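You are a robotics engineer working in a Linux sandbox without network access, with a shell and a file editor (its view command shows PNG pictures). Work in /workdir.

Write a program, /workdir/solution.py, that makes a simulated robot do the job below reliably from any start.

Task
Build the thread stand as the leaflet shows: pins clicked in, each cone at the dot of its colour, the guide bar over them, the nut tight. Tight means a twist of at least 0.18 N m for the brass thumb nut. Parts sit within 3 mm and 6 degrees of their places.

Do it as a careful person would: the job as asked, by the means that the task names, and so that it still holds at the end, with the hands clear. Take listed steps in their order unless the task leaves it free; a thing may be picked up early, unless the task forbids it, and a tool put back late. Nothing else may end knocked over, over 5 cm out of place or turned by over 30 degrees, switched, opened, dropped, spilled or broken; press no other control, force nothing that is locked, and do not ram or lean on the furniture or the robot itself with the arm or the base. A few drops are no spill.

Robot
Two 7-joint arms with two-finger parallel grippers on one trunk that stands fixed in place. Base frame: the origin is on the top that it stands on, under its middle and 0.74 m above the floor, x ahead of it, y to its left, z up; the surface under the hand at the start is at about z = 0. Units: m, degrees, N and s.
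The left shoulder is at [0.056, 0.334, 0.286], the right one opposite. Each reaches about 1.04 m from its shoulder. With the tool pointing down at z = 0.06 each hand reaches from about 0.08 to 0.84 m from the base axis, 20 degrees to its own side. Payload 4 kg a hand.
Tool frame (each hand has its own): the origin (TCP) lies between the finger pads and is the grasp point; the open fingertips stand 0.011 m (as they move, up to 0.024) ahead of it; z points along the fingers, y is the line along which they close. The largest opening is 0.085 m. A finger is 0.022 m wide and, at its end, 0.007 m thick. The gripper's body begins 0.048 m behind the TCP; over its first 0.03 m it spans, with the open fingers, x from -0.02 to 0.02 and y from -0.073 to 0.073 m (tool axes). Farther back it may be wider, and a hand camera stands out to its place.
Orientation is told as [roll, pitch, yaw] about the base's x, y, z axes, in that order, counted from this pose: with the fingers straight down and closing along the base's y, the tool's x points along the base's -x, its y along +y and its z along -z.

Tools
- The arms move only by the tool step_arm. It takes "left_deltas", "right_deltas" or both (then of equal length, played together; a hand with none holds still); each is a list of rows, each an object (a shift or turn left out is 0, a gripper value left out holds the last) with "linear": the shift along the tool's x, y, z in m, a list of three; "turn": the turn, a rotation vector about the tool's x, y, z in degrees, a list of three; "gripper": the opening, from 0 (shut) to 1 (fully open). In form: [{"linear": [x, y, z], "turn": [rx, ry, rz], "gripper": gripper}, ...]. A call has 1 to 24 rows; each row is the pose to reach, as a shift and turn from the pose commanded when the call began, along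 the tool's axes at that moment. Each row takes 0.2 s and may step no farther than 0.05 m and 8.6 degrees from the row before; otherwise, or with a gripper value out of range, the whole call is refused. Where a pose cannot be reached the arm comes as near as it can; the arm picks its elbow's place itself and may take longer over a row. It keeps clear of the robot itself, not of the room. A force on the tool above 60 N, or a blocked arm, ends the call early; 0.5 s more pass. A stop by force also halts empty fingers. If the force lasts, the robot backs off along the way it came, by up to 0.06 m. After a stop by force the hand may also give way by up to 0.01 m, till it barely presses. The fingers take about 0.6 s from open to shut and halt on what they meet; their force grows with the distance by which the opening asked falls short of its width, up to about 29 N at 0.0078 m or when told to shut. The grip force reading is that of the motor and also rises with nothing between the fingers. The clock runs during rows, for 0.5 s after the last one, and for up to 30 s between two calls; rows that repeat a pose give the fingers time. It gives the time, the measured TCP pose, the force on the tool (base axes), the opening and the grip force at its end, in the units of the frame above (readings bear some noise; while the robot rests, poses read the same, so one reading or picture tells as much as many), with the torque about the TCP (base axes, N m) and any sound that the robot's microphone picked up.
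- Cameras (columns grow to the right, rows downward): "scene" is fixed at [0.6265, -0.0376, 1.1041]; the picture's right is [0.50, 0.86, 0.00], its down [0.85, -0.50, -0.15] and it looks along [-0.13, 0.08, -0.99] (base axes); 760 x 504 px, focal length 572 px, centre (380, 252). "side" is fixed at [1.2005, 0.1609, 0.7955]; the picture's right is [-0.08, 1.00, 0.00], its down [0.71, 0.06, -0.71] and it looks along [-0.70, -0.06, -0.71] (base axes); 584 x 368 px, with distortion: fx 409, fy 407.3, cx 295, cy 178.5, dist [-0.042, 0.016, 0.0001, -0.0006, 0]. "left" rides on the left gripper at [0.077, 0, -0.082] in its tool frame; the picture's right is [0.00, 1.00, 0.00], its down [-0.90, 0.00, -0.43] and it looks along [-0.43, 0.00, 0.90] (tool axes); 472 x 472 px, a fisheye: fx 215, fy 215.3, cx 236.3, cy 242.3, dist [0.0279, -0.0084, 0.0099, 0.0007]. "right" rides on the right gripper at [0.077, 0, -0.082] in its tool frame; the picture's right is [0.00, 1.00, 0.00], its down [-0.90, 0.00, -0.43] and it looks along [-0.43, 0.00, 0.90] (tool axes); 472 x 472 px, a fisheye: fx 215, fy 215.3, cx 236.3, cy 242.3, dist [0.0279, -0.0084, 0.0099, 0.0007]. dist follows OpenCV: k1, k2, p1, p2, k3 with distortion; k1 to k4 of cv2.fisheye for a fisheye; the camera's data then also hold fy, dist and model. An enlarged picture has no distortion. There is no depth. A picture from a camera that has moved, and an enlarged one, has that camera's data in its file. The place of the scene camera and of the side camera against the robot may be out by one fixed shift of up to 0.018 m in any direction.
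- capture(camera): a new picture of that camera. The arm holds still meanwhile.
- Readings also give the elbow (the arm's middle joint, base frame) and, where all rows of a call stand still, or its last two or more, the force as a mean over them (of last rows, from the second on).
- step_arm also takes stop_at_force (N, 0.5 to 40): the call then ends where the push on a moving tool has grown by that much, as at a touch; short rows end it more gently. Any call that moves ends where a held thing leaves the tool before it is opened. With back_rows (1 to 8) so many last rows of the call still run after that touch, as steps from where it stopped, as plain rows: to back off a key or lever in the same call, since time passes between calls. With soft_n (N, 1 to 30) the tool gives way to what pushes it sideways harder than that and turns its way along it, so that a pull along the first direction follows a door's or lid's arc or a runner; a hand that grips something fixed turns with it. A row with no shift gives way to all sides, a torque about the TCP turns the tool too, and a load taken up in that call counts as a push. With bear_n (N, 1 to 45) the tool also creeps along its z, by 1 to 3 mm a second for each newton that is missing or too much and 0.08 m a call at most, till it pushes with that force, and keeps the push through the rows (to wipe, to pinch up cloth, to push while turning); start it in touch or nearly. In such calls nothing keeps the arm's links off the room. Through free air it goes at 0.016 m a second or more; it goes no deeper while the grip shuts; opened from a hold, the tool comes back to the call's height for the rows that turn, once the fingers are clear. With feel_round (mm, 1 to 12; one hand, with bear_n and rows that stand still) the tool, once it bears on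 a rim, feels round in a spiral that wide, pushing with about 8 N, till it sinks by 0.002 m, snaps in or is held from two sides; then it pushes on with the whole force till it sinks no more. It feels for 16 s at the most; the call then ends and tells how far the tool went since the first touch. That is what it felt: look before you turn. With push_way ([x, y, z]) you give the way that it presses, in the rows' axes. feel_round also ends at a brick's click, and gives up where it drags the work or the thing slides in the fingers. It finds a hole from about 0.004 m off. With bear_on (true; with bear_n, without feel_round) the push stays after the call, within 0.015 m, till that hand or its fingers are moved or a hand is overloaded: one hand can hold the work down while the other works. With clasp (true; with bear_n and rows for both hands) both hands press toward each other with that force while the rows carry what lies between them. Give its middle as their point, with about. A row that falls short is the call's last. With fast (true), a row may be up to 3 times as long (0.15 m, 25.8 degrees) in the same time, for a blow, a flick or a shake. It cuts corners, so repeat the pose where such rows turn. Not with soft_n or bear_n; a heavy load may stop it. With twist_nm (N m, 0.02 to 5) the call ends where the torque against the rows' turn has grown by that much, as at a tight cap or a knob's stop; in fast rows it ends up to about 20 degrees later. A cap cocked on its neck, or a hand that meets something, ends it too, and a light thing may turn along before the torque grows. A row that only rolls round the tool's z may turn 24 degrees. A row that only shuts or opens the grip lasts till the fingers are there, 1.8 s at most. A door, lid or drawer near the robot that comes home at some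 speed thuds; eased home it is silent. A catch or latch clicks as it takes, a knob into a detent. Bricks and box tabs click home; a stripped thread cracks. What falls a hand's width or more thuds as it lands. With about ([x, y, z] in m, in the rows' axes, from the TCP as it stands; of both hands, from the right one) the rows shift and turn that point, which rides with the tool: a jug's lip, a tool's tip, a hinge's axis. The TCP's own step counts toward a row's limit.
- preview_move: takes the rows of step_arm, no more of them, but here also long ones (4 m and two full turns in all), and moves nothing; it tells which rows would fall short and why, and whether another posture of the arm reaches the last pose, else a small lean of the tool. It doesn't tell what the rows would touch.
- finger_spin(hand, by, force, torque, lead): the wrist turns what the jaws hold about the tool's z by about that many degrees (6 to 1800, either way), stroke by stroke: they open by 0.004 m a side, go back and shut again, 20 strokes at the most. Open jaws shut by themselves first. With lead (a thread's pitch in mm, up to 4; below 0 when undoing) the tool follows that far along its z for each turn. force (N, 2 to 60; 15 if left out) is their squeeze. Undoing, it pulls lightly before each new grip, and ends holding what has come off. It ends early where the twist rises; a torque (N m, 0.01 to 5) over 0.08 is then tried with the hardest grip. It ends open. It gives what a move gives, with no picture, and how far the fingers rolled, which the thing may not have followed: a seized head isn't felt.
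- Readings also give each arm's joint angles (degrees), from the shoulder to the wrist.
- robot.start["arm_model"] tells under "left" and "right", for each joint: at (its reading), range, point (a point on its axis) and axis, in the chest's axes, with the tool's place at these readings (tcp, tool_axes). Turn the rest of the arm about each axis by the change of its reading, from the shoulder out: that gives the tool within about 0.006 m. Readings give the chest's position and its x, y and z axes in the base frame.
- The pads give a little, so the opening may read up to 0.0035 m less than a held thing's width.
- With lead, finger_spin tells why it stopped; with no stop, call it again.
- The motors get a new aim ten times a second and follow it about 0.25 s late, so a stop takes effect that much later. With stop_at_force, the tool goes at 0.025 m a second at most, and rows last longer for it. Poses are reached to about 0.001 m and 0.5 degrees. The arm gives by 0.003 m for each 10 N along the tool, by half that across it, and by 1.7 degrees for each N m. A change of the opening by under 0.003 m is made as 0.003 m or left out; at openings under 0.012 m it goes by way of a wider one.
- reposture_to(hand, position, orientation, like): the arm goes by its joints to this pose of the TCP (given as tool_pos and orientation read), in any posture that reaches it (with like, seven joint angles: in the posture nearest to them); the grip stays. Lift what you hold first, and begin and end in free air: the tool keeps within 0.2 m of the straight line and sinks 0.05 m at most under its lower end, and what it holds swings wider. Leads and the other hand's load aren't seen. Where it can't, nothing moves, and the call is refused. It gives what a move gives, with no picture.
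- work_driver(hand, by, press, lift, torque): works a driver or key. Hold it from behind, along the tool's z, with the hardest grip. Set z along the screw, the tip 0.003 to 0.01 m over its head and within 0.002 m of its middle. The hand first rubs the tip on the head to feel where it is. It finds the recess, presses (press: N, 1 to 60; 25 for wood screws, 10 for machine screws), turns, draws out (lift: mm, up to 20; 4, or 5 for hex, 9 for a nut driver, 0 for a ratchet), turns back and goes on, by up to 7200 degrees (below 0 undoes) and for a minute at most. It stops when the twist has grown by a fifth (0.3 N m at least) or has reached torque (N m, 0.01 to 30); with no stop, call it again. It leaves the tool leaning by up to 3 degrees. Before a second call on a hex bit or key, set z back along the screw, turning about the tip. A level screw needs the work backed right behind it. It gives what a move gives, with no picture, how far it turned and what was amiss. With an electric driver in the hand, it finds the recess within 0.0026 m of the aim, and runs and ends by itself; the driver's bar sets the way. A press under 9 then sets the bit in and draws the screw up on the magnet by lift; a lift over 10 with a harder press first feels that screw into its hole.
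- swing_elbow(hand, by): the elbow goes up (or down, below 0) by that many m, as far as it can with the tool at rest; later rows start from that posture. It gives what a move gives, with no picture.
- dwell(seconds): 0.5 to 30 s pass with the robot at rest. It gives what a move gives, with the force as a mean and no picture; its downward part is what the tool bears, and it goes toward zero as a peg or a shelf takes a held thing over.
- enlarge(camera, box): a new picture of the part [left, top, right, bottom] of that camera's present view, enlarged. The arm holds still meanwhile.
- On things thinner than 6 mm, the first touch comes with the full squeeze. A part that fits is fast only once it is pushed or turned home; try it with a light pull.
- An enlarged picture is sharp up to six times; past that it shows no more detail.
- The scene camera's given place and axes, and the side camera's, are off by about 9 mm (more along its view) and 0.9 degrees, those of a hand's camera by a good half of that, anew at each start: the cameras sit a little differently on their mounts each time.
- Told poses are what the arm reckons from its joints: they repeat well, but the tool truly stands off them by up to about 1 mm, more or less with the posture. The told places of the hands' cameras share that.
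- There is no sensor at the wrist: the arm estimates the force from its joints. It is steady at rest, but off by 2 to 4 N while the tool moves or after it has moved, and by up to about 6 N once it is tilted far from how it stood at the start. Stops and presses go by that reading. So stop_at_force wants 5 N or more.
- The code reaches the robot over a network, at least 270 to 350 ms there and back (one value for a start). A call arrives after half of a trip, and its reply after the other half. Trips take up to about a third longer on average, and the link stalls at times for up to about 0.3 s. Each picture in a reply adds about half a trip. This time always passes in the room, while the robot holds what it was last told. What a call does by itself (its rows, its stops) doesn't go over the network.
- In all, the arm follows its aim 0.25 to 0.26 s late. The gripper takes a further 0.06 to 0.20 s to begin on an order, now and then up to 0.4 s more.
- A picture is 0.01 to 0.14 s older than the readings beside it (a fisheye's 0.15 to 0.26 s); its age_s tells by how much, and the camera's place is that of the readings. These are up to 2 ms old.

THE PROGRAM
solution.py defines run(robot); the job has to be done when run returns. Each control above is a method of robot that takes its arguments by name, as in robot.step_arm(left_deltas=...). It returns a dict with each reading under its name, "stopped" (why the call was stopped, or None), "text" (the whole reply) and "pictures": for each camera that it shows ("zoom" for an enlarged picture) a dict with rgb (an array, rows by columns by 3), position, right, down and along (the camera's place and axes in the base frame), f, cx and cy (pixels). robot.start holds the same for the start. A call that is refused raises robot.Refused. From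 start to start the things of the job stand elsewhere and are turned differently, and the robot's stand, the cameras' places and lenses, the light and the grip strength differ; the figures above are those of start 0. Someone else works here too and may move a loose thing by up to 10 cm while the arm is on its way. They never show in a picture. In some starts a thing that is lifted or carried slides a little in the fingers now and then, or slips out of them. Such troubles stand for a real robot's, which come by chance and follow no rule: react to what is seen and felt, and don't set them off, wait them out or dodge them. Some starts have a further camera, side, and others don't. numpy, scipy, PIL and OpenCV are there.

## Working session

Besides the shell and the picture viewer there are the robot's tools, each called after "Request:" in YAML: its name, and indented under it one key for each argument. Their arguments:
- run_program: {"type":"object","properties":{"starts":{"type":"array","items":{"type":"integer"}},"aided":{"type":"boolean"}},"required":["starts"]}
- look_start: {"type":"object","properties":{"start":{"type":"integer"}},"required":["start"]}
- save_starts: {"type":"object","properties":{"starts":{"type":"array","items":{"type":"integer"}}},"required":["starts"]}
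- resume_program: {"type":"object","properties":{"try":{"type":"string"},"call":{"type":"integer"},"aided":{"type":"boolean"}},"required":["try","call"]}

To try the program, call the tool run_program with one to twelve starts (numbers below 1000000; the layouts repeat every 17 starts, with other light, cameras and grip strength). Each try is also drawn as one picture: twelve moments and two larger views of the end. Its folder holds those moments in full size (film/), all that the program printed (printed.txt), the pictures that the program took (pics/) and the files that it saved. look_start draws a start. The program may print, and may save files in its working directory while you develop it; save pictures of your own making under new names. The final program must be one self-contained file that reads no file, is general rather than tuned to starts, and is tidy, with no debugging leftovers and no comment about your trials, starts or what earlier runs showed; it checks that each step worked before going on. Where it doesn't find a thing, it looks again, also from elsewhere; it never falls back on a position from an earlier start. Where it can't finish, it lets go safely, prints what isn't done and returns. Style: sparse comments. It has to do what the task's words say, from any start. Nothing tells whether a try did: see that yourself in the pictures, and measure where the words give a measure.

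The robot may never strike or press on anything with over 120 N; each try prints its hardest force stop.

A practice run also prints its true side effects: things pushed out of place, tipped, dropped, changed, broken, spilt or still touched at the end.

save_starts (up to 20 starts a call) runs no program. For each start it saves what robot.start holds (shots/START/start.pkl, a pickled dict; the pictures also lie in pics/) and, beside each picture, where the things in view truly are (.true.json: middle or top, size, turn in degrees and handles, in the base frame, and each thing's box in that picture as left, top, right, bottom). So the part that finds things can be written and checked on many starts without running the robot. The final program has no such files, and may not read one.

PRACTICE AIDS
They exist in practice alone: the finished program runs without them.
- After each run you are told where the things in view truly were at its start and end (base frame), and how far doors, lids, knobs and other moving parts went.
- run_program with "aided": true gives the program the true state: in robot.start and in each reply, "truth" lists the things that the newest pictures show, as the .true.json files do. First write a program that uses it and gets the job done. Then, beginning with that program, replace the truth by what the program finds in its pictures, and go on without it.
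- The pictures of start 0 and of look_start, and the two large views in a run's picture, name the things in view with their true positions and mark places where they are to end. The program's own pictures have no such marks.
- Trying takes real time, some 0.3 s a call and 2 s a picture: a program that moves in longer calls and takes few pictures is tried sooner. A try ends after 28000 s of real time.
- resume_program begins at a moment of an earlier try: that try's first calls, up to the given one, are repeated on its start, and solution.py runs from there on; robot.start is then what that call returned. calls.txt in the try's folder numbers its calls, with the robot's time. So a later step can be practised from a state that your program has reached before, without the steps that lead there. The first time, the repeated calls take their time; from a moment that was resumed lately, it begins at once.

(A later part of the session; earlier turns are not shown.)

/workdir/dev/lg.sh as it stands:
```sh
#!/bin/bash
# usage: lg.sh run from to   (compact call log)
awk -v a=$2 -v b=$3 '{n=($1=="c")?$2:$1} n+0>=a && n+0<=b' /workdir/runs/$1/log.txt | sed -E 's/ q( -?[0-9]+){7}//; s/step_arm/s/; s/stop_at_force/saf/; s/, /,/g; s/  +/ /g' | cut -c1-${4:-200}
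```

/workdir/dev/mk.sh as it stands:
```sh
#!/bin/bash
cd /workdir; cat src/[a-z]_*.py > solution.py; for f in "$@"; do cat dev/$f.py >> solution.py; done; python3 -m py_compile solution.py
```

```bash
cd /workdir && cat src/a_geom.py src/b_parts.py
```

```text
"""Builds the thread stand: pins, cone holders, cones, mast, guide bar, thumb nut."""
import itertools
import math
from contextlib import suppress
from functools import partial

import cv2
import numpy as np
from scipy import ndimage
from scipy.optimize import least_squares
from scipy.spatial import ConvexHull
from scipy.spatial.transform import Rotation

MM = 0.001
UP = np.array([0.0, 0.0, 1.0])
HANDS = ("left", "right")
TOOL_DOWN = np.diag([-1.0, 1.0, -1.0])


class Trouble(Exception):
    """A step did not work; it may be tried again."""


def wrap(angle, period=360.0):
    return (angle + period / 2) % period - period / 2


def unit(v):
    return v / (np.linalg.norm(v, axis=-1, keepdims=True) + 1e-12)


def heading(v):
    return math.degrees(math.atan2(v[1], v[0]))


def rot(axis, degrees):
    x, y, z = axis
    k = np.array([[0.0, -z, y], [z, 0.0, -x], [-y, x, 0.0]])
    a = math.radians(degrees)
    return np.eye(3) + math.sin(a) * k + (1 - math.cos(a)) * k @ k


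def turn_of(matrix):
    return Rotation.from_matrix(matrix).as_rotvec(degrees=True)


class Pose:
    def __init__(self, p, R=None):
        self.p = np.array(p, float)
        self.R = np.eye(3) if R is None else np.array(R, float)

    def __mul__(self, other):
        return Pose(self.p + self.R @ other.p, self.R @ other.R)

    def __call__(self, points):
        return np.asarray(points, float) @ self.R.T + self.p

    def inv(self):
        return Pose(-self.R.T @ self.p, self.R.T)

    def moved(self, shift):
        return Pose(self.p + shift, self.R)

    def raised(self, dz):
        return self.moved(UP * dz)

    def nudged(self, step):
        """Shifted and turned (radians) along its own axes."""
        return self * Pose(step[:3], Rotation.from_rotvec(step[3:6]).as_matrix())

    def spun(self, degrees, point):
        """Turned about the plumb line through a point."""
        turn = rot(UP, degrees)
        return Pose(point + turn @ (self.p - point), turn @ self.R)

    def toward(self, other, share):
        turn = Rotation.from_rotvec(turn_of(self.R.T @ other.R) * share, degrees=True)
        return Pose(self.p + (other.p - self.p) * share, self.R @ turn.as_matrix())

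    def gap(self, other):
        return np.linalg.norm(self.p - other.p), np.linalg.norm(turn_of(self.R.T @ other.R))

    @property
    def yaw(self):
        return heading(self.R[:, 0])

    @property
    def tilt(self):
        return math.degrees(math.acos(np.clip(self.R[2, 2], -1, 1)))

    @property
    def lying(self):
        return self.tilt > 45


def scatter(pose, spans, steps):
    """Poses within the spans along (m) and about (degrees) a pose's axes, itself first."""
    ranges = [sorted(np.arange(-round(span / step), round(span / step) + 1) * step, key=abs) for span, step in zip(spans, steps)]
    turns = Rotation.from_rotvec(list(itertools.product(*ranges[3:])), degrees=True).as_matrix()
    shifts = pose(list(itertools.product(*ranges[:3])))
    return [Pose(p, R) for R in pose.R @ turns for p in shifts]


def upright(p, yaw=0.0):
    return Pose(p, rot(UP, yaw))


def tool_pose(p, yaw, lean=0.0, roll=0.0):
    """Fingers down; a lean above 0 lifts the side with the camera."""
    return Pose(p, rot(UP, yaw) @ rot((1, 0, 0), roll) @ rot((0, 1, 0), lean) @ TOOL_DOWN)


def split(pose):
    """Yaw, lean and roll of a tool pose."""
    x, y, z = pose.R[2]
    return heading(pose.R[:, 1]) - 90, math.degrees(math.atan2(x, -z)), math.degrees(math.asin(y))


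class Kinematics:
    """One arm's joints, for planning with the elbow up."""

    def __init__(self, start, hand):
        model = start["arm_model"][hand]
        chest = Pose(start["chest position"], np.array(start["chest axes"]).T)
        self.at = np.array(model["at"], float)
        self.low, self.high = np.array(model["range"], float).T
        self.points = chest(model["point"])
        self.axes = unit(np.array(model["axis"], float) @ chest.R.T)
        self.tool = chest * Pose(model["tcp"], Rotation.from_matrix(np.array(model["tool_axes"]).T).as_matrix())
        self.shoulder = np.array([*self.points[0, :2], self.points[1, 2]])
        self.upper = np.linalg.norm(self.points[3] - self.points[1])
        self.fore = np.linalg.norm(self.points[5] - self.points[3])
        self.hand = np.linalg.norm(self.tool.p - self.points[5])
        self.home = np.array([0.0, 30.0, 0.0, 80.0, 0.0, 70.0, 0.0])

    def forward(self, q):
        R, t = np.eye(3), np.zeros(3)
        points, axes = np.empty((7, 3)), np.empty((7, 3))
        for i in range(7):
            points[i], axes[i] = R @ self.points[i] + t, R @ self.axes[i]
            turn = rot(axes[i], q[i] - self.at[i])
            R, t = turn @ R, turn @ (t - points[i]) + points[i]
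        return Pose(t, R) * self.tool, points, axes

    def forearms(self, poses):
        """Points along the forearm for each tool pose."""
        wrists = np.array([pose.p - pose.R[:, 2] * self.hand for pose in poses])
        way = unit(wrists - self.shoulder)
        reach = np.linalg.norm(wrists - self.shoulder, axis=1, keepdims=True)
        along = (self.upper ** 2 - self.fore ** 2 + reach ** 2) / (2 * reach)
        rise = np.sqrt(np.maximum(self.upper ** 2 - along ** 2, 0))
        elbows = self.shoulder + way * along + unit(UP - way * way[:, 2:]) * rise
        return np.stack([wrists + (elbows - wrists) * share for share in (0.15, 0.3, 0.5)], 1)

    def solve(self, pose):
        """Joint angles with the elbow up, or None where the pose is out of reach."""
        to_wrist = pose.p - pose.R[:, 2] * self.hand - self.shoulder
        reach = np.linalg.norm(to_wrist)
        if not abs(self.upper - self.fore) + 0.02 < reach < self.upper + self.fore - 0.004:
            return None
        q = self.home.copy()
        _, points, axes = self.forward(q)
        q[0] = wrap(heading(to_wrist) - heading(np.cross(axes[1], UP))) * np.sign(axes[0, 2])
        q[3] = math.degrees(math.acos((reach ** 2 - self.upper ** 2 - self.fore ** 2) / (2 * self.upper * self.fore)))
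        q[1] = math.degrees(math.acos(to_wrist[2] / reach) - math.asin(self.fore * math.sin(math.radians(q[3])) / reach))
        _, points, axes = self.forward(q)
        fore, z = unit(points[5] - points[3]), pose.R[:, 2]
        bend = math.degrees(math.acos(np.clip(fore @ z, -1, 1)))
        q[5] = bend
        q[4] = self._angle(axes[4], self.forward(q)[0].R[:, 2], z)
        now, _, axes = self.forward(q)
        q[6] = self._angle(axes[6], now.R[:, 0], pose.R[:, 0])
        return q

    @staticmethod
    def _angle(axis, a, b):
        return math.degrees(math.atan2(axis @ np.cross(a, b), a @ b - (a @ axis) * (b @ axis)))

    def margin(self, q):
        """Degrees to the nearest joint limit or stretched elbow."""
        if q is None:
            return -99.0
        return min((q - self.low).min(), (self.high - q).min(), q[3] - 15, q[5] - 5, 100 - abs(q[4]))


# Shapes of the parts, given in mm with z up from the part's foot. An edge is a row of
# point, tangent, polarity (+1: darker inside, -1: brighter inside, 0: either) and weight.

def circle(x, y, z, r, polarity=0, weight=1.0):
    a = np.linspace(0, 2 * np.pi, int(np.clip(5 * r, 20, 56)), endpoint=False)
    c, s, o = np.cos(a), np.sin(a), np.ones_like(a)
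    return np.c_[(x + r * c) * MM, (y + r * s) * MM, z * MM * o, -s, c, 0 * o, polarity * o, weight * o]


def line(a, b, polarity=0, weight=1.0, count=None):
    a, b = np.array(a, float), np.array(b, float)
    count = count or int(np.clip(np.linalg.norm(b - a) / 5, 7, 36))
    t = np.linspace(0.15, 0.85, count)[:, None] if count <= 8 else (np.arange(count)[:, None] + 0.5) / count
    return np.c_[(a + (b - a) * t) * MM, np.tile([*unit(b - a), polarity, weight], (count, 1))]


def outline(corners, z, polarity=0, weight=1.0):
    return np.vstack([line((*a, z), (*b, z), polarity, weight) for a, b in zip(corners, corners[1:] + corners[:1])])


def rectangle(x, y, z, hx, hy, polarity=0, weight=1.0):
    return outline([(x - hx, y - hy), (x + hx, y - hy), (x + hx, y + hy), (x - hx, y + hy)], z, polarity, weight)


class Part:
    """boxes: (x, y, half x, half y, z0, z1); rounds and flanks: (z0, z1, r0, r1) about the z axis;
    period: the turn after which it looks the same; tilts: those at which it comes to rest when dropped."""

    def __init__(self, name, top, edges, boxes=(), rounds=(), flanks=(), period=0, tilts=(0,)):
        self.name, self.top, self.period, self.tilts = name, top * MM, period, tilts
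        self.edges = np.vstack(edges)
        self.boxes, self.rounds, self.flanks = (np.array(s, float) * MM for s in (boxes, rounds, flanks))
        self.radius = np.linalg.norm(self.edges[:, :2], axis=1).max()
        balls = []
        for z0, z1, r0, r1 in self.rounds:
            for t, a in itertools.product(np.linspace(0, 1, 2 + int((z1 - z0) / 0.02)), np.arange(8) * np.pi / 4):
                r = r0 + (r1 - r0) * t
                balls.append((r * math.cos(a), r * math.sin(a), z0 + (z1 - z0) * t, 0))
            balls.append((0, 0, z0, 0))
        for x, y, hx, hy, z0, z1 in self.boxes:
            spans = ((x - hx, x + hx), (y - hy, y + hy), (z0, z1), (0, 0))
            balls += itertools.product(*({*np.linspace(a, b, 2 + int((b - a) / 0.02))} for a, b in spans))
        self.balls = np.array(balls)
        self.middle = (self.balls.min(0) + self.balls.max(0))[:3] / 2
        spans = [*self.rounds, *((z0, z1, hx, hx) for _, _, hx, _, z0, z1 in self.boxes)]
        self.keel = np.vstack([np.linspace((r0, 0, z0), (r1, 0, z1), 2 + int((z1 - z0) / (2 * MM))) for z0, z1, r0, r1 in spans])

    def resting(self, place, level=0.0, tilt=0.0):
        """Its pose on a level top, with its middle over a place."""
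        pose = Pose([0, 0, 0], rot((0, 1, 0), tilt))
        return pose.moved([*(place[:2] - pose(self.middle)[:2]), level - pose(self.balls[:, :3])[:, 2].min()])

    def distance(self, points):
        x, y, z = np.moveaxis(points, -1, 0)
        nearest = np.full(x.shape, 9.0)
        gaps = [(abs(x - cx) - hx, abs(y - cy) - hy, abs(z - (z0 + z1) / 2) - (z1 - z0) / 2)
                for cx, cy, hx, hy, z0, z1 in self.boxes]
        gaps += [(np.hypot(x, y) - np.interp(z, (z0, z1), (r0, r1)), abs(z - (z0 + z1) / 2) - (z1 - z0) / 2)
                 for z0, z1, r0, r1 in self.rounds]
        for gap in map(np.array, gaps):
            outside = np.sqrt((np.maximum(gap, 0) ** 2).sum(0))
            nearest = np.minimum(nearest, outside + np.minimum(gap.max(0), 0))
        return nearest

    def edges_from(self, eye):
        """The fixed edges and the outlines of the round flanks as seen from a point."""
        edges = [self.edges]
        for z0, z1, r0, r1 in self.flanks:
            cosine = (r0 + (r1 - r0) / (z1 - z0) * (eye[2] - z0)) / max(np.hypot(*eye[:2]), 1e-6)
            if abs(cosine) < 0.8:
                for a in math.atan2(eye[1], eye[0]) + math.acos(cosine) * np.array([1, -1]):
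                    c, s = math.cos(a), math.sin(a)
                    ends = np.array([[r0 * c, r0 * s, z0], [r1 * c, r1 * s, z1]]) / MM
                    edges.append(line(*ends, weight=min(1, 1.8 * np.hypot(*unit(eye)[:2])), count=18))
        return np.vstack(edges)


PLATE_TOP = 20 * MM
HOLES = [np.array([x, 0.0, 20.0]) * MM for x in (-78, 0, 78)]
DOTS = [np.array([x, -37.4, 20.3]) * MM for x in (-78, 0, 78)]
SOCKET = np.array([0.0, 65.0, 48.0]) * MM
PIN_SEATS = [np.array([x, 0.0, 6.0]) * MM for x in (-75, -28, 19)]
MAST_SEAT = np.array([72.0, 0.0, 4.0]) * MM
SHOULDER = 225 * MM
REST_TOP = 14 * MM

BASE = Part(
    "base", 20,
    [circle(x, 0, 20, 5.2, 1) for x in (-78, 0, 78)] + [circle(x, -37.4, 20.3, 6) for x in (-78, 0, 78)]
    + [rectangle(0, 65, 48, 7.2, 7.2, 1), rectangle(0, 19.3, 20, 118, 67, 0, 0.15),
       rectangle(0, 19.3, 0, 118, 67, 0, 0.05)],
    boxes=[(0, 19.3, 118, 67, 0, 20), (0, 65, 13.7, 13.7, 20, 48)], period=360)
BLOCK = Part(
    "pin block", 26, [rectangle(0, 0, 26, 100, 35), rectangle(0, 0, 0, 100, 35, 0, 0.3)],
    boxes=[(0, 0, 100, 35, 0, 26)], period=180)
PIN = Part(
    "pin", 90, [circle(0, 0, 90, 4), circle(0, 0, 89, 5), circle(0, 0, 1, 5)],
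    rounds=[(0, 89, 5, 5), (89, 90, 5, 4)], flanks=[(2, 86, 5, 5)], tilts=(0, 90))
HOLDER = Part(
    "cone holder", 50,
    [circle(0, 0, 50, 5.3, 1), circle(0, 0, 50, 12, 0, 0.3), circle(0, 0, 4.3, 19.6, 0, 0.3),
     circle(0, 0, 4.3, 26, 0, 0.6), circle(0, 0, -0.4, 26, 0, 0.6)],
    rounds=[(0, 4, 26, 26), (4, 46, 19.5, 14.3), (46, 50, 14.3, 12)], flanks=[(14, 44, 18.3, 14.55)],
    tilts=(0, 105.6))
CONE = Part(
    "cone", 105,
    [circle(0, 0, 105, 8.1, 1), circle(0, 0, 104.4, 11, 0, 0.3), circle(0, 0, 90, 19.8, 0, 0.4), circle(0, 0, 10, 29, 0, 0.4)],
    rounds=[(0, 10, 23, 22), (10, 90, 29, 19.8), (90, 105, 12.5, 11)], flanks=[(14, 86, 28.5, 20.3)],
    tilts=(0, 96.6))
MAST = Part(
    "mast", 225,
    [rectangle(0, 0, 225, 7, 7), rectangle(0, 0, 1, 7, 7), circle(0, 0, 245, 1.8, 0, 0.3)]
    + [line((x, y, 2), (x, y, 222)) for x in (-7, 7) for y in (-7, 7)],
    boxes=[(0, 0, 7, 7, 0, 225), (0, 0, 4.5, 4.5, 225, 234)], rounds=[(234, 245, 3, 3)], flanks=[(235, 243, 3, 3)],
    period=90, tilts=(0, 90))
STUD = Part(
    "stud", 245, [circle(0, 0, 245, 1.8), circle(0, 0, 243.8, 3, 0, 0.5), circle(0, 0, 234.3, 3, 0, 0.5)],
    rounds=[(234, 243.8, 3, 3), (243.8, 245, 3, 1.8)], flanks=[(235, 243, 3, 3)])
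BAR = Part(
    "guide bar", 10,
    [circle(x, -65, 10.3, r, p) for x in (-78, 0, 78) for r, p in ((5.2, -1), (2.5, 1))]
    + [rectangle(0, 0, 10, 4.7, 4.7, 0, 0.3),
       outline([(-88, -72), (88, -72), (88, -58), (12, -58), (12, 12), (-12, 12), (-12, -58), (-88, -58)], 10, 0, 0.3)],
    boxes=[(0, -65, 88, 7, 0, 10), (0, -23, 12, 35, 0, 10)], period=360)
NUT = Part(
    "nut", 15, [circle(0, 0, 15, 3.2, 1), circle(0, 0, 15, 13.8, 0, 0.5), circle(0, 0, 3.4, 13.7, 0, 0.2)],
    rounds=[(0, 3, 7, 7), (3, 15, 13.8, 13.8)], tilts=(0, 90))

# The flanks of a standing rod mirror the ground, so from afar only its cap tells.
CAPS = {
    PIN: Part("pin", 90, [circle(0, 0, 90, 4.15)], rounds=[(80, 89, 5, 5)]),
    MAST: Part("mast", 225, [rectangle(0, 0, 225, 7, 7)], boxes=[(0, 0, 7, 7, 215, 225), (0, 0, 4.5, 4.5, 225, 234)],
               rounds=[(234, 245, 3, 3)])}


class Thing:
    """A part at a place: loose, or fixed to the thing or hand that carries it."""

    def __init__(self, part, pose, parent=None, colour=None):
        self.part, self.local, self.parent, self.colour = part, pose, parent, colour
        self.lost = False

    @property
    def pose(self):
        return self.parent.pose * self.local if self.parent else self.local

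    def put(self, pose, parent=None, lost=False):
        self.parent, self.lost = parent, lost
        self.local = parent.pose.inv() * pose if parent else pose

    @property
    def middle(self):
        return self.pose(self.part.middle)

    @property
    def points(self):
        return self.pose(self.part.balls[:, :3])

    def distance(self, points):
        return self.part.distance(self.pose.inv()(points))

    def __str__(self):
        return f"{self.colour} {self.part.name}" if self.colour else self.part.name


def leanings(part, pose, most=4.5):
    """The poses that a rod can take in a loose hole."""
    return scatter(pose, [0, 0, 0, most, most, 0], [math.degrees(0.7 * MM / part.top)] * 6)


def fingertip(opening):
    """How far the fingertips stand ahead of the TCP."""
    return 0.011 + math.sqrt(0.05715 ** 2 - (opening / 2 - 0.0057) ** 2) - 0.0437


def hand_balls(opening):
    """The hand as balls (x, y, z, radius) in the tool frame; the pads come first."""
    y, tip = opening / 2 / MM, fingertip(opening) / MM
    pads = [(x, y + 3.7, tip - z, 3.7) for x in (-7.5, 0, 7.5) for z in (3.5, 11, 18.5, 26, 33.5)]
    side = [(x, y + 9, tip - z, 5.5) for x in (-6, 6) for z in (11, 20, 29)]
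    for t in np.linspace(0, 1, 5):
        side += [(x, y + 22 + (38 - y) * t, (tip - 43) * (1 - t) - 82 * t, 9.5) for x in (-6, 6)]
        side += [(x, y + 10 + (3 - y) * t, (tip - 43) * (1 - t) - 76 * t, 9) for x in (-11, 11)]
    side += [(0, 14, -65, 20), (0, 34, -76, 18), (0, 14, -100, 27), (-41, 7, -88, 14), (-41, 7, -103, 14),
             (62, 32, -146, 18), (62, 10, -146, 18)]
    middle = [(0, 0, -z, r) for z, r in ((120, 39), (150, 39), (185, 40), (225, 44), (270, 48), (310, 50))]
    middle += [(73, 0, -95, 17), (87, 0, -92, 17), (50, 0, -110, 12)]
    mirror = np.array([1, -1, 1, 1])
    return np.vstack([pads, pads * mirror, side, side * mirror, middle]) * MM
```

```bash
cd /workdir && cat src/c_vision.py
```

```text
def picture_pose(picture):
    axes = np.array([picture["right"], picture["down"], picture["along"]], float).T
    return Pose(picture["position"], Rotation.from_matrix(axes).as_matrix())


def lens(picture, points):
    """Pixels of points given in the camera's own frame."""
    x, y, z = np.moveaxis(points, -1, 0)
    if picture.get("model") == "fisheye":
        r = np.hypot(x, y) + 1e-12
        angle = np.arctan2(r, z)
        scale = angle * np.polyval([*picture["dist"][3::-1], 1], angle ** 2) / r
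    else:
        scale = 1 / np.maximum(z, 1e-4)
    fx, fy = picture["f"], picture.get("fy", picture["f"])
    return np.stack([picture["cx"] + fx * x * scale, picture["cy"] + fy * y * scale], -1)


def apart(part, a, b):
    """How far a part moves at most from one pose to the other."""
    return np.linalg.norm(a(part.balls[:, :3]) - b(part.balls[:, :3]), axis=1).max()


def edge_field(rgb):
    """The direction of the sharp edges, as vectors at twice their angle."""
    gx, gy = (cv2.Sobel(rgb, cv2.CV_32F, *order) / 8 for order in ((1, 0), (0, 1)))
    power = (gx * gx + gy * gy).sum(-1)
    ridge = np.maximum(np.sqrt(power) - cv2.GaussianBlur(np.sqrt(power), (0, 0), 2), 0)
    weight = ridge / (ridge + 0.8) / (power + 1)
    return np.dstack([(gx * gx - gy * gy).sum(-1), 2 * (gx * gy).sum(-1)]) * weight[..., None]


def patch_field(part, rgb, cell):
    """Where the picture shows thread or brass, or else grey patches no wider than the part."""
    r, g, b = np.moveaxis(rgb, -1, 0)
    if part in (CONE, NUT):
        patch = np.clip((np.hypot(2 * r - g - b, math.sqrt(3) * (g - b)) / (r + g + b + 1) - 0.45) / 0.15, 0, 1)
    else:
        disc = cv2.getStructuringElement(cv2.MORPH_ELLIPSE, (int((2 * part.radius + 0.01) / cell) | 1,) * 2)
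        patch = np.tanh(cv2.morphologyEx(b - r / 2, cv2.MORPH_TOPHAT, disc) / 20)
    return np.dstack([patch, 0 * patch]).astype(np.float32)


def patch_stencil(part):
    """Points in and around a lying part, weighted for and against, the ends most."""
    points = np.array(list(itertools.product([0], np.arange(-40, 41) * MM, np.arange(-10, 260) * MM)))
    gap = part.distance(points)
    weight = np.where(abs(points[:, 2] - part.middle[2]) > part.middle[2] - 0.025, 3, 1)
    inside, around = weight * (gap < -MM), weight * (gap > 1.5 * MM) * (gap < 7 * MM)
    values = inside / inside.sum() - around / around.sum()
    return points[values != 0], np.c_[values, 0 * values][values != 0]


class Fit:
    """seen: the share of a part that nothing hides; support: the share of that which the picture bears out."""

    def __init__(self, pose, support=0.0, seen=0.0):
        self.pose, self.support, self.seen = pose, support, seen
        self.seen_at, self.colour = pose, None

    def good(self, support=0.7, seen=0.3):
        return self.support >= support and self.seen >= seen


class View:
    """A picture with its camera's corrected place; balls are the fingers that block it."""

    def __init__(self, picture, correction=np.zeros(6), balls=()):
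        self.picture, self.balls = picture, balls
        self.tool = None
        self.told = picture_pose(picture)
        self.camera = self.told.nudged(correction)
        self.rgb = cv2.GaussianBlur(np.asarray(picture["rgb"], np.float32), (0, 0), 0.6)

    def project(self, points):
        return lens(self.picture, self.camera.inv()(points))

    def onto_table(self, points):
        """Where the lines of sight through these points meet the table."""
        rays = points - self.camera.p
        return points - rays * points[..., 2:] / rays[..., 2:]

    def pixel(self, point):
        return max(self.camera.inv()(point)[2], 0.02) / self.picture["f"]

    def shows(self, points, border=4):
        uv = self.project(points)
        return ((uv > border) & (uv < np.array(self.rgb.shape[1::-1]) - border)).all(-1)

    def sample(self, uv):
        flat = (uv.reshape(-1, uv.shape[-2], 2) - 0.5).astype(np.float32)
        colours = [ndimage.map_coordinates(self.rgb[..., k], flat[..., ::-1].transpose(2, 0, 1), order=1,
                                           mode="nearest") for k in range(3)]
        return np.stack(colours, -1).reshape(*uv.shape[:-1], 3)

    def colour(self, pose, edges):
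        points = pose(edges[:, :3])
        return np.median(self.sample(self.project(points)[None])[0], axis=0)

    def unblocked(self, points):
        """Which points lie in the picture and not behind the fingers."""
        rays = points - self.camera.p
        free, lengths, rays = self.shows(points), np.linalg.norm(rays, axis=-1), unit(rays)
        for *centre, radius in self.balls:
            offset = centre - self.camera.p
            along = rays @ offset
            free &= (along > lengths) | (offset @ offset - along ** 2 > (radius + 0.7 * MM) ** 2)
        return free

    def free(self, points, own, others):
        """Which points nothing hides."""
        rays = unit(self.camera.p - points)
        steps = np.r_[1, 2, 3.5, 5, 7, np.arange(10, 130, 4), np.arange(130, 280, 6)] * MM
        march = points[:, None] + rays[:, None] * steps[:, None]
        free = self.unblocked(points) & (own.distance(march) > -0.25 * MM).all(1)
        low, high = march[..., :2].min((0, 1)), march[..., :2].max((0, 1))
        for other in others:
            reach = other.part.radius + other.part.top * math.sin(math.radians(other.pose.tilt)) + 0.01
            if (other.pose.p[:2] > low - reach).all() and (other.pose.p[:2] < high + reach).all():
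                free &= (other.distance(march) > np.minimum(1.5 * MM, 0.2 * steps) - 0.5 * MM).all(1)
        return free

    def find_edges(self, points, tangents, polarity, reach):
        """Looks across each edge; gives the pixels found, the normals and which were found."""
        uv = self.project(points)
        along = unit(self.project(points + tangents * 1e-4) - uv)
        normal = np.c_[-along[:, 1], along[:, 0]]
        offsets = np.arange(-math.ceil(2 * reach) - 3, math.ceil(2 * reach) + 3.5) / 2
        strip = uv[:, None, None] + np.array([-1.2, 0, 1.2])[:, None, None] * along[:, None, None]
        colours = self.sample(strip + offsets[:, None] * normal[:, None, None])
        across = (colours[:, :, 4:] - colours[:, :, :-4]).mean(1) / 2
        sideways = np.linalg.norm(colours[:, 2, 2:-2] - colours[:, 0, 2:-2], axis=-1) / 2.4
        size = np.linalg.norm(across, axis=-1)
        strength = np.where(polarity[:, None] == 0, size, across.sum(-1) / math.sqrt(3) * polarity[:, None])
        offsets = offsets[2:-2]
        peak = (strength[:, 1:-1] >= strength[:, :-2]) & (strength[:, 1:-1] > strength[:, 2:])
        peak &= (strength[:, 1:-1] > 2.5) & (sideways[:, 1:-1] < 0.6 * size[:, 1:-1] + 0.7)
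        merit = peak * np.sqrt(abs(strength[:, 1:-1])) * np.exp(-0.7 * (offsets[1:-1] / reach) ** 2)
        rows, best = np.arange(len(uv)), merit.argmax(1) + 1
        a, b, c = (strength[rows, best + k] for k in (-1, 0, 1))
        offset = offsets[best] + 0.25 * np.clip((c - a) / np.maximum(2 * b - a - c, 1e-6), -1, 1)
        return uv + normal * offset[:, None], normal, merit.max(1) > 0

    def fit(self, part, pose, slack, reach=4 * MM, others=()):
        """Fits a part's edges. slack: how far it may be off along (m) and about (degrees) its axes."""
        slack = np.maximum(np.r_[slack[:3], np.radians(slack[3:])], 1e-6)
        step, pixel = np.zeros(6), self.pixel(pose(part.middle))
        reach = max(reach / pixel, 2.5)
        for stage, span in enumerate((reach, reach * 0.6, max(reach / 3, 2), max(reach / 6, 1.5), 1.5)):
            now = pose.nudged(step)
            if stage in (0, 2):
                edges = part.edges_from(now.inv()(self.camera.p))
                total = edges[:, 7].sum()
                riders = [Thing(t.part, now * t.local) if getattr(t.parent, "part", None) is part else t for t in others]
                edges = edges[self.free(now(edges[:, :3]), Thing(part, now), riders)]
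                if len(edges) < 8:
                    return Fit(pose)
            found, normal, valid = self.find_edges(now(edges[:, :3]), edges[:, 3:6] @ now.R.T, edges[:, 6], span)

            def misses(x):
                return ((self.project(pose.nudged(x)(edges[:, :3])) - found) * normal).sum(1)

            miss = misses(step)
            slopes = np.array([(misses(step + d) - miss) / 1e-5 for d in np.eye(6) * 1e-5]).T
            change = np.zeros(6)
            for scale in np.maximum(span * np.array([1, 0.5, 0.3, 0.25, 0.25]), 0.5):
                weight = valid * edges[:, 7] / (1 + ((miss + slopes @ change) / scale) ** 2) ** 2 / (2 * scale) ** 2
                normal_matrix = slopes.T @ (slopes * weight[:, None]) + np.diag(slack ** -2)
                change = -np.linalg.solve(normal_matrix, slopes.T @ (weight * miss) + step / slack ** 2)
            step += change
        hit = valid & (abs(misses(step)) < max(1.0, 0.3 * MM / pixel))
        weight = edges[:, 7]
        return Fit(pose.nudged(step), weight[hit].sum() / weight.sum(), weight.sum() / total)

    def rank(self, edges, shifts, turns, blur):
        """How well the edges match the picture at each of many poses."""
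        field = cv2.GaussianBlur(edge_field(self.rgb), (0, 0), blur)
        scores = []
        for first in range(0, len(shifts), 2000):
            p, R = shifts[first:first + 2000], turns[first:first + 2000]
            points = np.einsum("nij,kj->nki", R, edges[:, :3]) + p[:, None]
            uv = self.project(points)
            tx, ty = np.moveaxis(unit(self.project(points + np.einsum("nij,kj->nki", R, edges[:, 3:6]) * 1e-4) - uv), -1, 0)
            seen = cv2.remap(field, (uv - 0.5).astype(np.float32), None, cv2.INTER_LINEAR)
            scores.append((seen[..., 0] * (ty * ty - tx * tx) - seen[..., 1] * 2 * tx * ty) @ edges[:, 7])
        return np.concatenate(scores) / edges[:, 7].sum()

    def best_of(self, part, poses, slack, others=(), most=5):
        """Fits a part from the likeliest of many poses around the first."""
        edges = part.edges_from(poses[0].inv()(self.camera.p))
        edges = edges[self.free(poses[0](edges[:, :3]), Thing(part, poses[0]), others)]
        if len(edges) < 8:
            return Fit(poses[0])
        blur = max(1.0, 0.5 * MM / self.pixel(poses[0](part.middle)))
        scores = self.rank(edges, np.array([p.p for p in poses]), np.array([p.R for p in poses]), blur)
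        starts = []
        for i in np.argsort(-scores)[:200]:
            if len(starts) < most and all(apart(part, poses[i], other) > 2.5 * MM for other in starts):
                starts.append(poses[i])
        return max((self.fit(part, pose, slack, 1.5 * MM, others) for pose in starts), key=lambda f: f.support)

    def candidates(self, part, guess, radius, swing, most):
        """Likely poses: the guess, shifted by up to the radius and spun by up to the swing.
        A standing part is matched by the edges of its top, a lying one by its patch of colour."""
        lying, centre = guess.lying, guess(part.middle)
        z = centre[2] if lying else guess.p[2] + part.top
        extent = np.linalg.norm((guess(part.balls[:, :3]) - centre)[:, :2], axis=1).max()
        step, swing = min(6, 0.16 / extent), min(swing, 180 if lying else part.period / 2)
        fine = max(0.8 * self.pixel([*centre[:2], z]), 0.4 * MM)
        shrink = max(1, round(min(extent / 40, 1.8 * MM) / fine))
        cell = fine * shrink
        size = cv2.getOptimalDFTSize(int(2 * (radius + extent) / cell) + 24)
        axis = (np.arange(size * shrink) - (size // 2 + 0.5) * shrink + 0.5) * fine
        grid = np.stack(np.broadcast_arrays(centre[0] + axis[None], centre[1] + axis[:, None], z), -1)
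        uv = (self.project(grid) - 0.5).astype(np.float32)
        flat = cv2.remap(self.rgb, uv[..., 0], uv[..., 1], cv2.INTER_LINEAR, borderMode=cv2.BORDER_REPLICATE)
        if lying:
            field = patch_field(part, cv2.resize(flat, (size, size), interpolation=cv2.INTER_AREA), cell)
            field *= self.unblocked(grid[::shrink, ::shrink])[..., None]
            points, values = patch_stencil(part)
        else:
            field = cv2.resize(edge_field(flat) * self.shows(grid, 1)[..., None], (size, size), interpolation=cv2.INTER_AREA)
            field = cv2.GaussianBlur(field, (0, 0), 1.1) - cv2.GaussianBlur(field, (0, 0), 6)
            edges = part.edges[abs(part.edges[:, 2] - part.top) < MM]
            points = edges[:, :3]
        spectrum = cv2.dft(field, flags=cv2.DFT_COMPLEX_OUTPUT)
        best, best_spin = np.zeros((size, size), np.float32), np.zeros((size, size))
        for spin in np.linspace(-swing, swing, 1 + 2 * math.ceil(swing / step)):
            pose = guess.spun(spin, centre)
            if not lying:
                tx, ty, _ = pose.R @ edges[:, 3:6].T
                values = np.c_[ty * ty - tx * tx, -2 * tx * ty] / len(edges)
            x, y, _ = np.round((pose(points) - centre) / cell).astype(int).T
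            stencil = np.zeros((size, size, 2), np.float32)
            np.add.at(stencil, (y % size, x % size), values)
            product = cv2.mulSpectrums(spectrum, cv2.dft(stencil, flags=cv2.DFT_COMPLEX_OUTPUT), 0, conjB=True)
            score = cv2.idft(product, flags=cv2.DFT_SCALE)[..., 0]
            best_spin[score > best] = spin
            best = np.maximum(best, score)
        axis = (np.arange(size) - size // 2) * cell
        best *= np.hypot(axis[None], axis[:, None]) <= radius
        peaks = best == ndimage.maximum_filter(best, int((40 if lying else 6) * MM / cell) | 1)
        ranked = sorted(zip(*np.nonzero(peaks & (best > max(0.025, 0.45 * best.max())))), key=lambda ij: -best[ij])
        return [Fit(guess.spun(best_spin[i, j], centre).moved([axis[j], axis[i], 0]), best[i, j], 1.0) for i, j in ranked[:most]]

    def fit_fallen(self, part, pose, others):
        """Fits a part that may rest with one side higher."""
        middle = pose * Pose(part.middle)
        if pose.lying:
            poses = scatter(middle, [0, 3 * MM, 8 * MM, 9, 15, 0], [MM, 1.5 * MM, 2 * MM, 3, 5, 1])
            slack = [5 * MM, 3 * MM, 4 * MM, 3, 5, 0]
        else:
            poses = scatter(middle, [4 * MM, 4 * MM, 0, 16, 16, 3], [2 * MM] * 3 + [4, 4, 1.5])
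            slack = [3 * MM, 3 * MM, 8 * MM, 4, 4, 2]
        return self.best_of(part, [p * Pose(-part.middle) for p in poses], slack, others, 2)


HUES = {"red": 0, "yellow": 48, "green": 130, "blue": 220}


def name_colour(shares):
    r, g, b = shares
    hue = heading([2 * r - g - b, math.sqrt(3) * (g - b)])
    return "black" if np.ptp(shares) < 0.23 else min(HUES, key=lambda name: abs(wrap(hue - HUES[name])))


def cone_colour(view, pose):
    """The thread's colour against the white of the core."""
    return name_colour(view.colour(pose, circle(0, 0, 91, 16.5)) / (view.colour(pose, circle(0, 0, 105, 9.6)) + 1))


def dot_colours(view, pose):
    """The dots' colours against the grey of the plate."""
    ratios = [view.colour(pose, circle(*dot / MM, 3)) / (view.colour(pose, circle(*dot / MM, 8.3)) + 1) for dot in DOTS]
    return tuple(name_colour(ratio / ratio.max()) for ratio in ratios)


def amid_wood(view, thing, others):
    """A hand's camera shows the table on both sides of a thing, except where known things hide it."""
    radius, top = thing.part.radius / MM, thing.part.top / MM
    for side in (-1, 1):
        ends = [((0, y, 0), (0, y, top)) if thing.pose.lying else ((-20, y, top), (20, y, top))
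                for y in side * (radius + np.array([7, 14, 21]))]
        points = view.onto_table(thing.pose(np.vstack([line(a, b, count=12)[:, :3] for a, b in ends])))
        r, _, b = view.sample(view.project(points)[None])[0].T
        hidden = view.unblocked(points) & ~view.free(points, thing, others)
        if np.mean(hidden | (r > 1.43 * b)) < 0.65:
            return False
    return True


def looks_right(view, part, pose):
    """Tells a part from a chance match of edges by its shades."""
    def shade(*shape):
        return view.colour(pose, shape[0](*shape[1:]))

    if pose.lying:
        return True
    if part in CAPS:
        face = shade(circle, 0, 0, part.top / MM, 1 if part is PIN else 6)
        light, grey = (45, 0.68) if view.pixel(pose([0, 0, part.top])) < 0.5 * MM else (100, 0.78)
        return face.min() > max(light, grey * face.max())
    if part is BASE:
        return len(set(dot_colours(view, pose)) - {"black"}) >= 2
    if part is BLOCK:
        r, g, b = shade(rectangle, 0, 0, 26, 90, 25) / (shade(rectangle, 0, 0, 0, 125, 60) + 1)
        return r > 0.8 * b and 0.2 < g < 0.85
    if part is BAR:
        stem, eyelets = shade(rectangle, 0, -30, 10, 6, 15), [shade(circle, x, -65, 10, 3.8) for x in (-78, 0, 78)]
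        crossbar = shade(rectangle, 0, -65, 10, 65, 3)
        return min(map(sum, eyelets)) > 1.2 * stem.sum() and np.ptp(stem / (crossbar + 1)) < 0.3 * stem.sum() / crossbar.sum()
    if part is NUT:
        face = shade(circle, 0, 0, 15, 9)
        return shade(circle, 0, 0, 15, 1.2).sum() < 0.7 * face.sum() and face[0] >= face[2]
    if part is HOLDER:
        return shade(circle, 0, 0, 50, 2.5).sum() < 0.7 * shade(circle, 0, 0, 50, 8.5).sum()
    return True
```

```bash
cd /workdir && dev/lg.sh 038_start62 338 358 190; ls runs/038_start62/state*
```

```text
 c 338 s l 1 [0.3374,0.1685,0.3512] [-0.5,-12.6,131.1] F [0.8,-1.3,-1.2] Tz 0.25 o 0.046 0 
339 693s seen_in_seat best_of guide bar [ 1.55 -1.98 -0.02] [2.73 2.62 0. ] sup 0.95 seen 0.99
339 693s errors [ 0.34 -2.86 -1.02] 0.008
339 693s == mount nut
339 693s plan left [0. 0. 0.] hold [0. 0. 0.] [ 0. 0. 26.] [394.3 13.61 0. ]
 c 340 s l 24 [0.3937,0.0132,0.1058] [-0.2,0.2,-0.1] F [0.2,0.5,0.7] Tz 0.13 o 0.0499 0 
 c 341 s l 1 [0.394,0.0135,0.106] [0.1,-0.2,-0.1] F [0.2,0.1,0.2] Tz 0.13 o 0.0499 0 
 c 342 swing_elb l 0 {'by': 0.3} [0.3936,0.0138,0.106] [0.2,-0.1,-0.1] F [0.1,-0.7,-0.7] Tz 0.14 o 0.0499 0 ['left hand out of reach,approached as far as the arm can: row 1']
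 c 343 s l 1 [0.3943,0.0132,0.1059] [-0.3,0.2,-0.1] F [0.1,-0.7,-0.5] Tz 0.08 o 0.0499 0 
344 705s refind nut [ 1.09 -0.21 0. ] tilt 0 dz -0.0 sup 1.0 seen 0.9 
 c 345 s l 1 [0.3961,0.0136,0.0913] [-0.2,0.2,-0.1] F [-0.7,-0.8,0.0] Tz 0.22 o 0.0499 0 
 c 346 s l 14 {'saf': 10} [0.3952,0.0136,0.0256] [0.2,0.0,-0.1] F [-1.2,-0.4,0.3] Tz 0.22 o 0.0499 0 
347 710s fetch fit nut [ 0.68 -0.33 0.11] [0.04 0. 0. ] sup 0.99 seen 0.9
 c 348 s l 2 [0.3952,0.0137,0.0261] [0.2,-0.1,-0.1] F [-0.9,0.0,0.2] Tz 0.24 o 0.0275 42 
 c 349 s l 3 [0.395,0.0133,0.0565] [0.2,-0.1,-0.1] F [-0.2,-0.3,-0.7] Tz 0.13 o 0.0275 42 
349 713s !! TROUBLE in bring the left arm has no clear route
349 713s -> recover nut
 c 350 s l 5 [0.3954,0.0135,0.1369] [0.2,-0.1,-0.1] F [0.9,-1.2,-0.7] Tz 0.18 o 0.0275 42 
 c 351 s l 23 [0.3635,0.1792,0.3311] [0.3,-0.4,101.3] F [0.3,-1.7,-0.2] Tz 0.13 o 0.0275 42 
352 722s gauge fit nut [ 0.06 -0.17 -0.21] [ 0.42 0.33 -0. ] sup 0.92 seen 0.9
352 722s gauge best_of nut [-0.06 1.06 -1.37] [ 1.57 0.14 -0.01] sup 0.92 seen 0.87
353 722s fit_base fit base [-0.1 0.57 0.02] [-0. 0. 0.02] sup 0.99 seen 0.45
354 722s survey_host best_of stud [ 0. -0. -0.] [ 0.64 0.56 -0. ] sup 0.67 seen 0.92
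 c 355 s l 2 [0.3337,0.1713,0.3214] [-0.1,0.2,101.3] F [-0.1,-1.0,-0.5] Tz 0.09 o 0.0275 42 
 c 356 s l 5 {'saf': 10} [0.3334,0.1712,0.2989] [-0.3,0.5,101.3] F [-0.4,-0.5,0.2] Tz 0.18 o 0.0275 42 
 c 357 s l 2 {'saf': 9} [0.3334,0.1713,0.2938] [-0.3,0.5,101.3] F [0.1,-1.0,0.0] Tz 0.19 o 0.0275 42 
 c 358 s l 6 {'saf': 9} [0.3344,0.1722,0.2869] [-0.1,0.4,101.3] F [-0.9,-0.7,0.9] Tz 0.1 o 0.0275 41 
358 731s entered [0.5 0.52 5.51] 0.0 F [-0.9 -0.7 0.9]
runs/038_start62/state0028.pkl
runs/038_start62/state0054.pkl
runs/038_start62/state0079.pkl
runs/038_start62/state0108.pkl
runs/038_start62/state0134.pkl
runs/038_start62/state0157.pkl
runs/038_start62/state0205.pkl
runs/038_start62/state0218.pkl
runs/038_start62/state0242.pkl
runs/038_start62/state0251.pkl
runs/038_start62/state0274.pkl
runs/038_start62/state0294.pkl
runs/038_start62/state0318.pkl
runs/038_start62/state0339.pkl
runs/038_start62/state0349.pkl
```

```bash
cd /workdir && ls runs/038_start68 | grep -v '^v[0-9]\|^state' ; ls runs/038_start68/film | head -30; python3 -m pyflakes solution.py 2>&1 | head; python3 -m vulture --version; python3 -m pycodestyle --version; awk 'length>120' src/*.py | wc -l;  awk 'length>120 {print FILENAME": "FNR": "length}' src/*.py | tr '\n' ' '
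```

```text
calls.txt
film
film.png
log.txt
paths.jsonl
pics
printed.txt
solution.py
00_0s.png
01_53s.png
02_83s.png
03_123s.png
04_161s.png
05_208s.png
06_266s.png
07_335s.png
08_418s.png
09_547s.png
10_677s.png
11_884s.png
python3.13: No module named pyflakes
24
src/a_geom.py: 98: 129 src/a_geom.py: 165: 121 src/b_parts.py: 48: 129 src/b_parts.py: 109: 127 src/c_vision.py: 156: 121 src/c_vision.py: 185: 124 src/c_vision.py: 224: 125 src/c_vision.py: 246: 129 src/c_vision.py: 313: 126 src/d_arm.py: 114: 126 src/e_cell.py: 59: 122 src/e_cell.py: 96: 125 src/e_cell.py: 232: 123 src/e_cell.py: 242: 130 src/f_job.py: 7: 125 src/f_job.py: 10: 127 src/f_job.py: 12: 123 src/f_job.py: 103: 124 src/f_job.py: 336: 122 src/f_job.py: 462: 138 src/f_job.py: 463: 128 src/f_job.py: 562: 126 src/f_job.py: 653: 124 src/f_job.py: 654: 124 
python3.13: No module named vulture
python3.13: No module named pycodestyle
```

View /workdir/runs/038_start68/film.png

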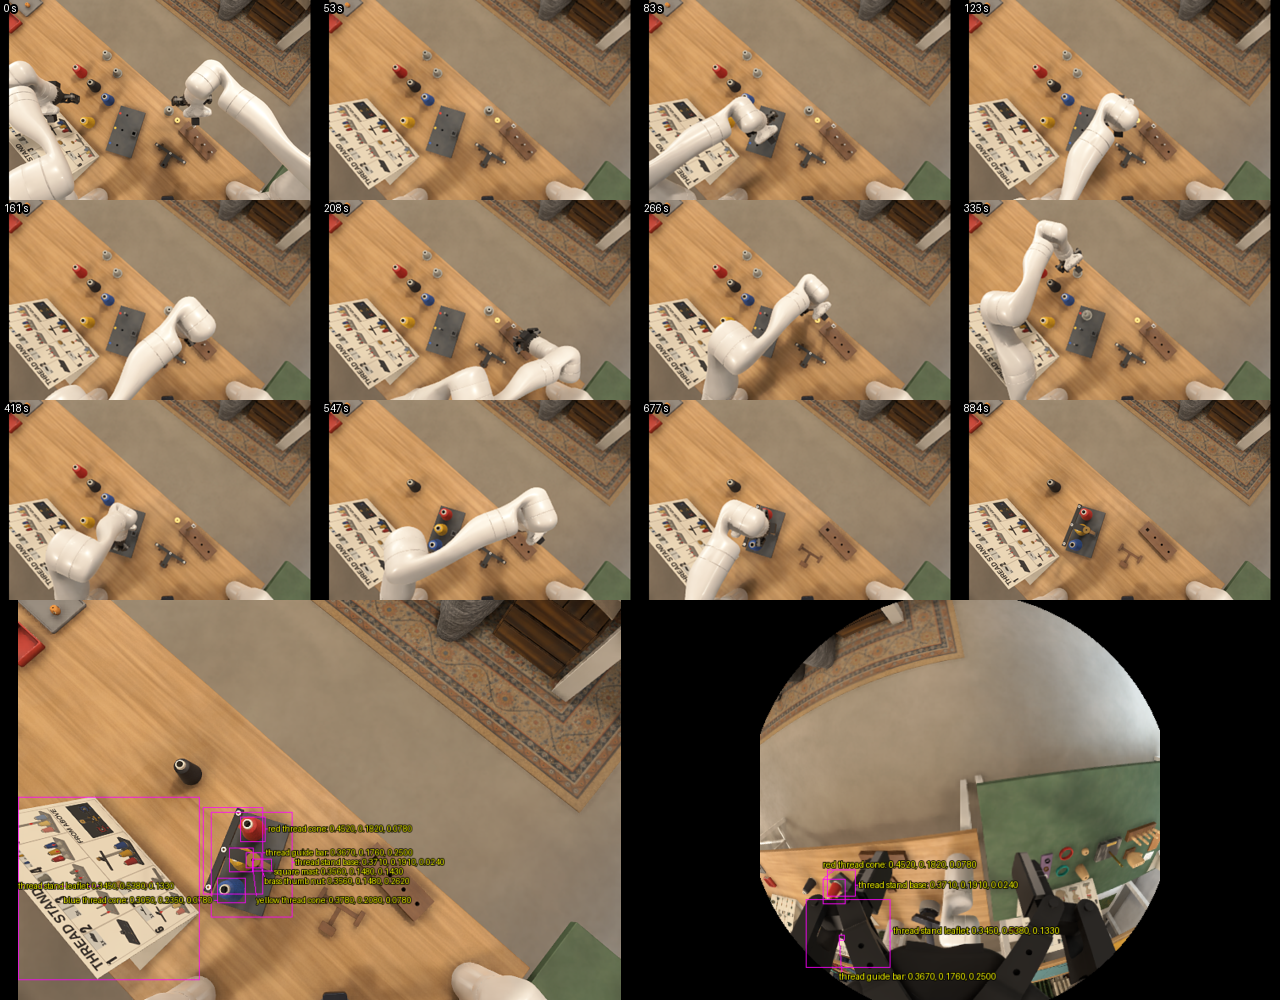

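```bash
cd /workdir && awk 'length>120 {print FILENAME": "FNR": "$0}' src/*.py; cat dev/sub.py; dev/mk.sh; python3 - <<'EOF'
import ast,re,collections
s=open('/workdir/solution.py').read()
t=ast.parse(s)
defs=[]
for n in ast.walk(t):
    if isinstance(n,(ast.FunctionDef,ast.ClassDef)): defs.append(n.name)
    if isinstance(n,ast.Name) and isinstance(n.ctx,ast.Store): defs.append(n.id)
    if isinstance(n,ast.Attribute) and isinstance(n.ctx,ast.Store): defs.append(n.attr)
    if isinstance(n,ast.arg): defs.append(n.arg)
    if isinstance(n,ast.alias): defs.append(n.asname or n.name)
loads={n.id for n in ast.walk(t) if isinstance(n,ast.Name) and isinstance(n.ctx,ast.Load)}|{n.attr for n in ast.walk(t) if isinstance(n,ast.Attribute) and isinstance(n.ctx,ast.Load)}
print('never loaded',sorted(set(defs)-loads))
for f in ast.walk(t):
    if isinstance(f,ast.FunctionDef):
        st={n.id for n in ast.walk(f) if isinstance(n,ast.Name) and isinstance(n.ctx,ast.Store)}|{a.arg for a in f.args.args}
        ld={n.id for n in ast.walk(f) if isinstance(n,ast.Name) and isinstance(n.ctx,ast.Load)}
        if st-ld-{'_','self'}: print(f.name,st-ld-{'_','self'})
        if 'self' in st-ld: print('no self',f.name)
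EOF
```

```text
src/a_geom.py: 98:     ranges = [sorted(np.arange(-round(span / step), round(span / step) + 1) * step, key=abs) for span, step in zip(spans, steps)]
src/a_geom.py: 165:         q[1] = math.degrees(math.acos(to_wrist[2] / reach) - math.asin(self.fore * math.sin(math.radians(q[3])) / reach))
src/b_parts.py: 48:         self.keel = np.vstack([np.linspace((r0, 0, z0), (r1, 0, z1), 2 + int((z1 - z0) / (2 * MM))) for z0, z1, r0, r1 in spans])
src/b_parts.py: 109:     [circle(0, 0, 105, 8.1, 1), circle(0, 0, 104.4, 11, 0, 0.3), circle(0, 0, 90, 19.8, 0, 0.4), circle(0, 0, 10, 29, 0, 0.4)],
src/c_vision.py: 156:                 riders = [Thing(t.part, now * t.local) if getattr(t.parent, "part", None) is part else t for t in others]
src/c_vision.py: 185:             tx, ty = np.moveaxis(unit(self.project(points + np.einsum("nij,kj->nki", R, edges[:, 3:6]) * 1e-4) - uv), -1, 0)
src/c_vision.py: 224:             field = cv2.resize(edge_field(flat) * self.shows(grid, 1)[..., None], (size, size), interpolation=cv2.INTER_AREA)
src/c_vision.py: 246:         return [Fit(guess.spun(best_spin[i, j], centre).moved([axis[j], axis[i], 0]), best[i, j], 1.0) for i, j in ranked[:most]]
src/c_vision.py: 313:         return min(map(sum, eyelets)) > 1.2 * stem.sum() and np.ptp(stem / (crossbar + 1)) < 0.3 * stem.sum() / crossbar.sum()
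src/d_arm.py: 114:         circuit = [self.commanded.moved(rot(UP, turn) @ [sway, 0, 0]) for turn in range(0, 360, 45) for _ in range(2) if sway]
src/e_cell.py: 59:         """Outside that ground and the clearing round a stray part, something as tall as the leaflet may be in the way."""
src/e_cell.py: 96:         options = [(min(arm.margin(pose), 25) + 20 * arm.calibrated + split(pose)[1] / 3, arm, pose) for arm, pose in options
src/e_cell.py: 232:             fits = [view.best_of(t.part, scatter(t.pose, [4 * MM, 4 * MM, 0, 0, 0, 0], [MM] * 6), slack, self.others(t), 2)
src/e_cell.py: 242:             poses = leanings(part, nest.pose) if part in CAPS else scatter(nest.pose, [2 * MM, 2 * MM, 3 * MM, 0, 0, 0], [MM] * 6)
src/f_job.py: 7:     def __init__(self, part, grip, width, entry, sides=(), spins=(range(0, 360, 20),), leans=(0, -12, 12, -25, 25, -35, 35)):
src/f_job.py: 10:         self.standing = [(1.2 * abs(lean), [self.top_hold(spin, lean) for spin in group]) for lean in leans for group in spins]
src/f_job.py: 12:                       for rank, z in enumerate(sides) for lean in range(45, 140, 10) for spin, sign in ((180, 1), (0, -1))]
src/f_job.py: 103:                 failures = sum(np.linalg.norm((pose.p - bad.p)[:2]) < 0.04 and pose.gap(bad)[1] < 25 for bad in arm.shunned)
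src/f_job.py: 336:                     seen = arm.preview(pose).free(marks, cell.base, [t for t in blocking if t is not cell.base]) @ weights
src/f_job.py: 462:         poses = [tool_pose(top, spin, lean) * Pose([0, 0, -fingertip(0)]) for lean in (0, -12, 12, -25, 25) for spin in range(0, 360, 20)]
src/f_job.py: 463:         merits = self.merit(arm, poses, 0, 0.03, [step.thing]) - [2 * abs(split(p)[1]) + p.gap(arm.pose)[1] / 20 for p in poses]
src/f_job.py: 562:             poses, slack = scatter(thing.pose, [0, 0, 6 * MM, 0, 0, 0], [MM] * 6), [0.3 * MM, 0.3 * MM, 2 * MM, 0.5, 0.5, 0.5]
src/f_job.py: 653:         steps += [Step(cone, base, hole + UP * 5.5 * MM, base, dot) for cone, dot, hole in zip(cell.all(CONE), dots, HOLES)]
src/f_job.py: 654:         steps += [Step(mast, base, SOCKET - UP * WAYS[MAST].entry, base), Step(cell.all(BAR)[0], mast, UP * SHOULDER, base),
def sub(f, a, b):
    f={'A':'src/a_geom.py','B':'src/b_parts.py','C':'src/c_vision.py','D':'src/d_arm.py','E':'src/e_cell.py','J':'src/f_job.py'}.get(f,f)
    s=open(f).read(); assert s.count(a)==1, (f, a, s.count(a)); open(f,'w').write(s.replace(a,b))
never loaded ['_', '__call__', '__init__', '__mul__', '__str__', 'run']
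no self merit
```

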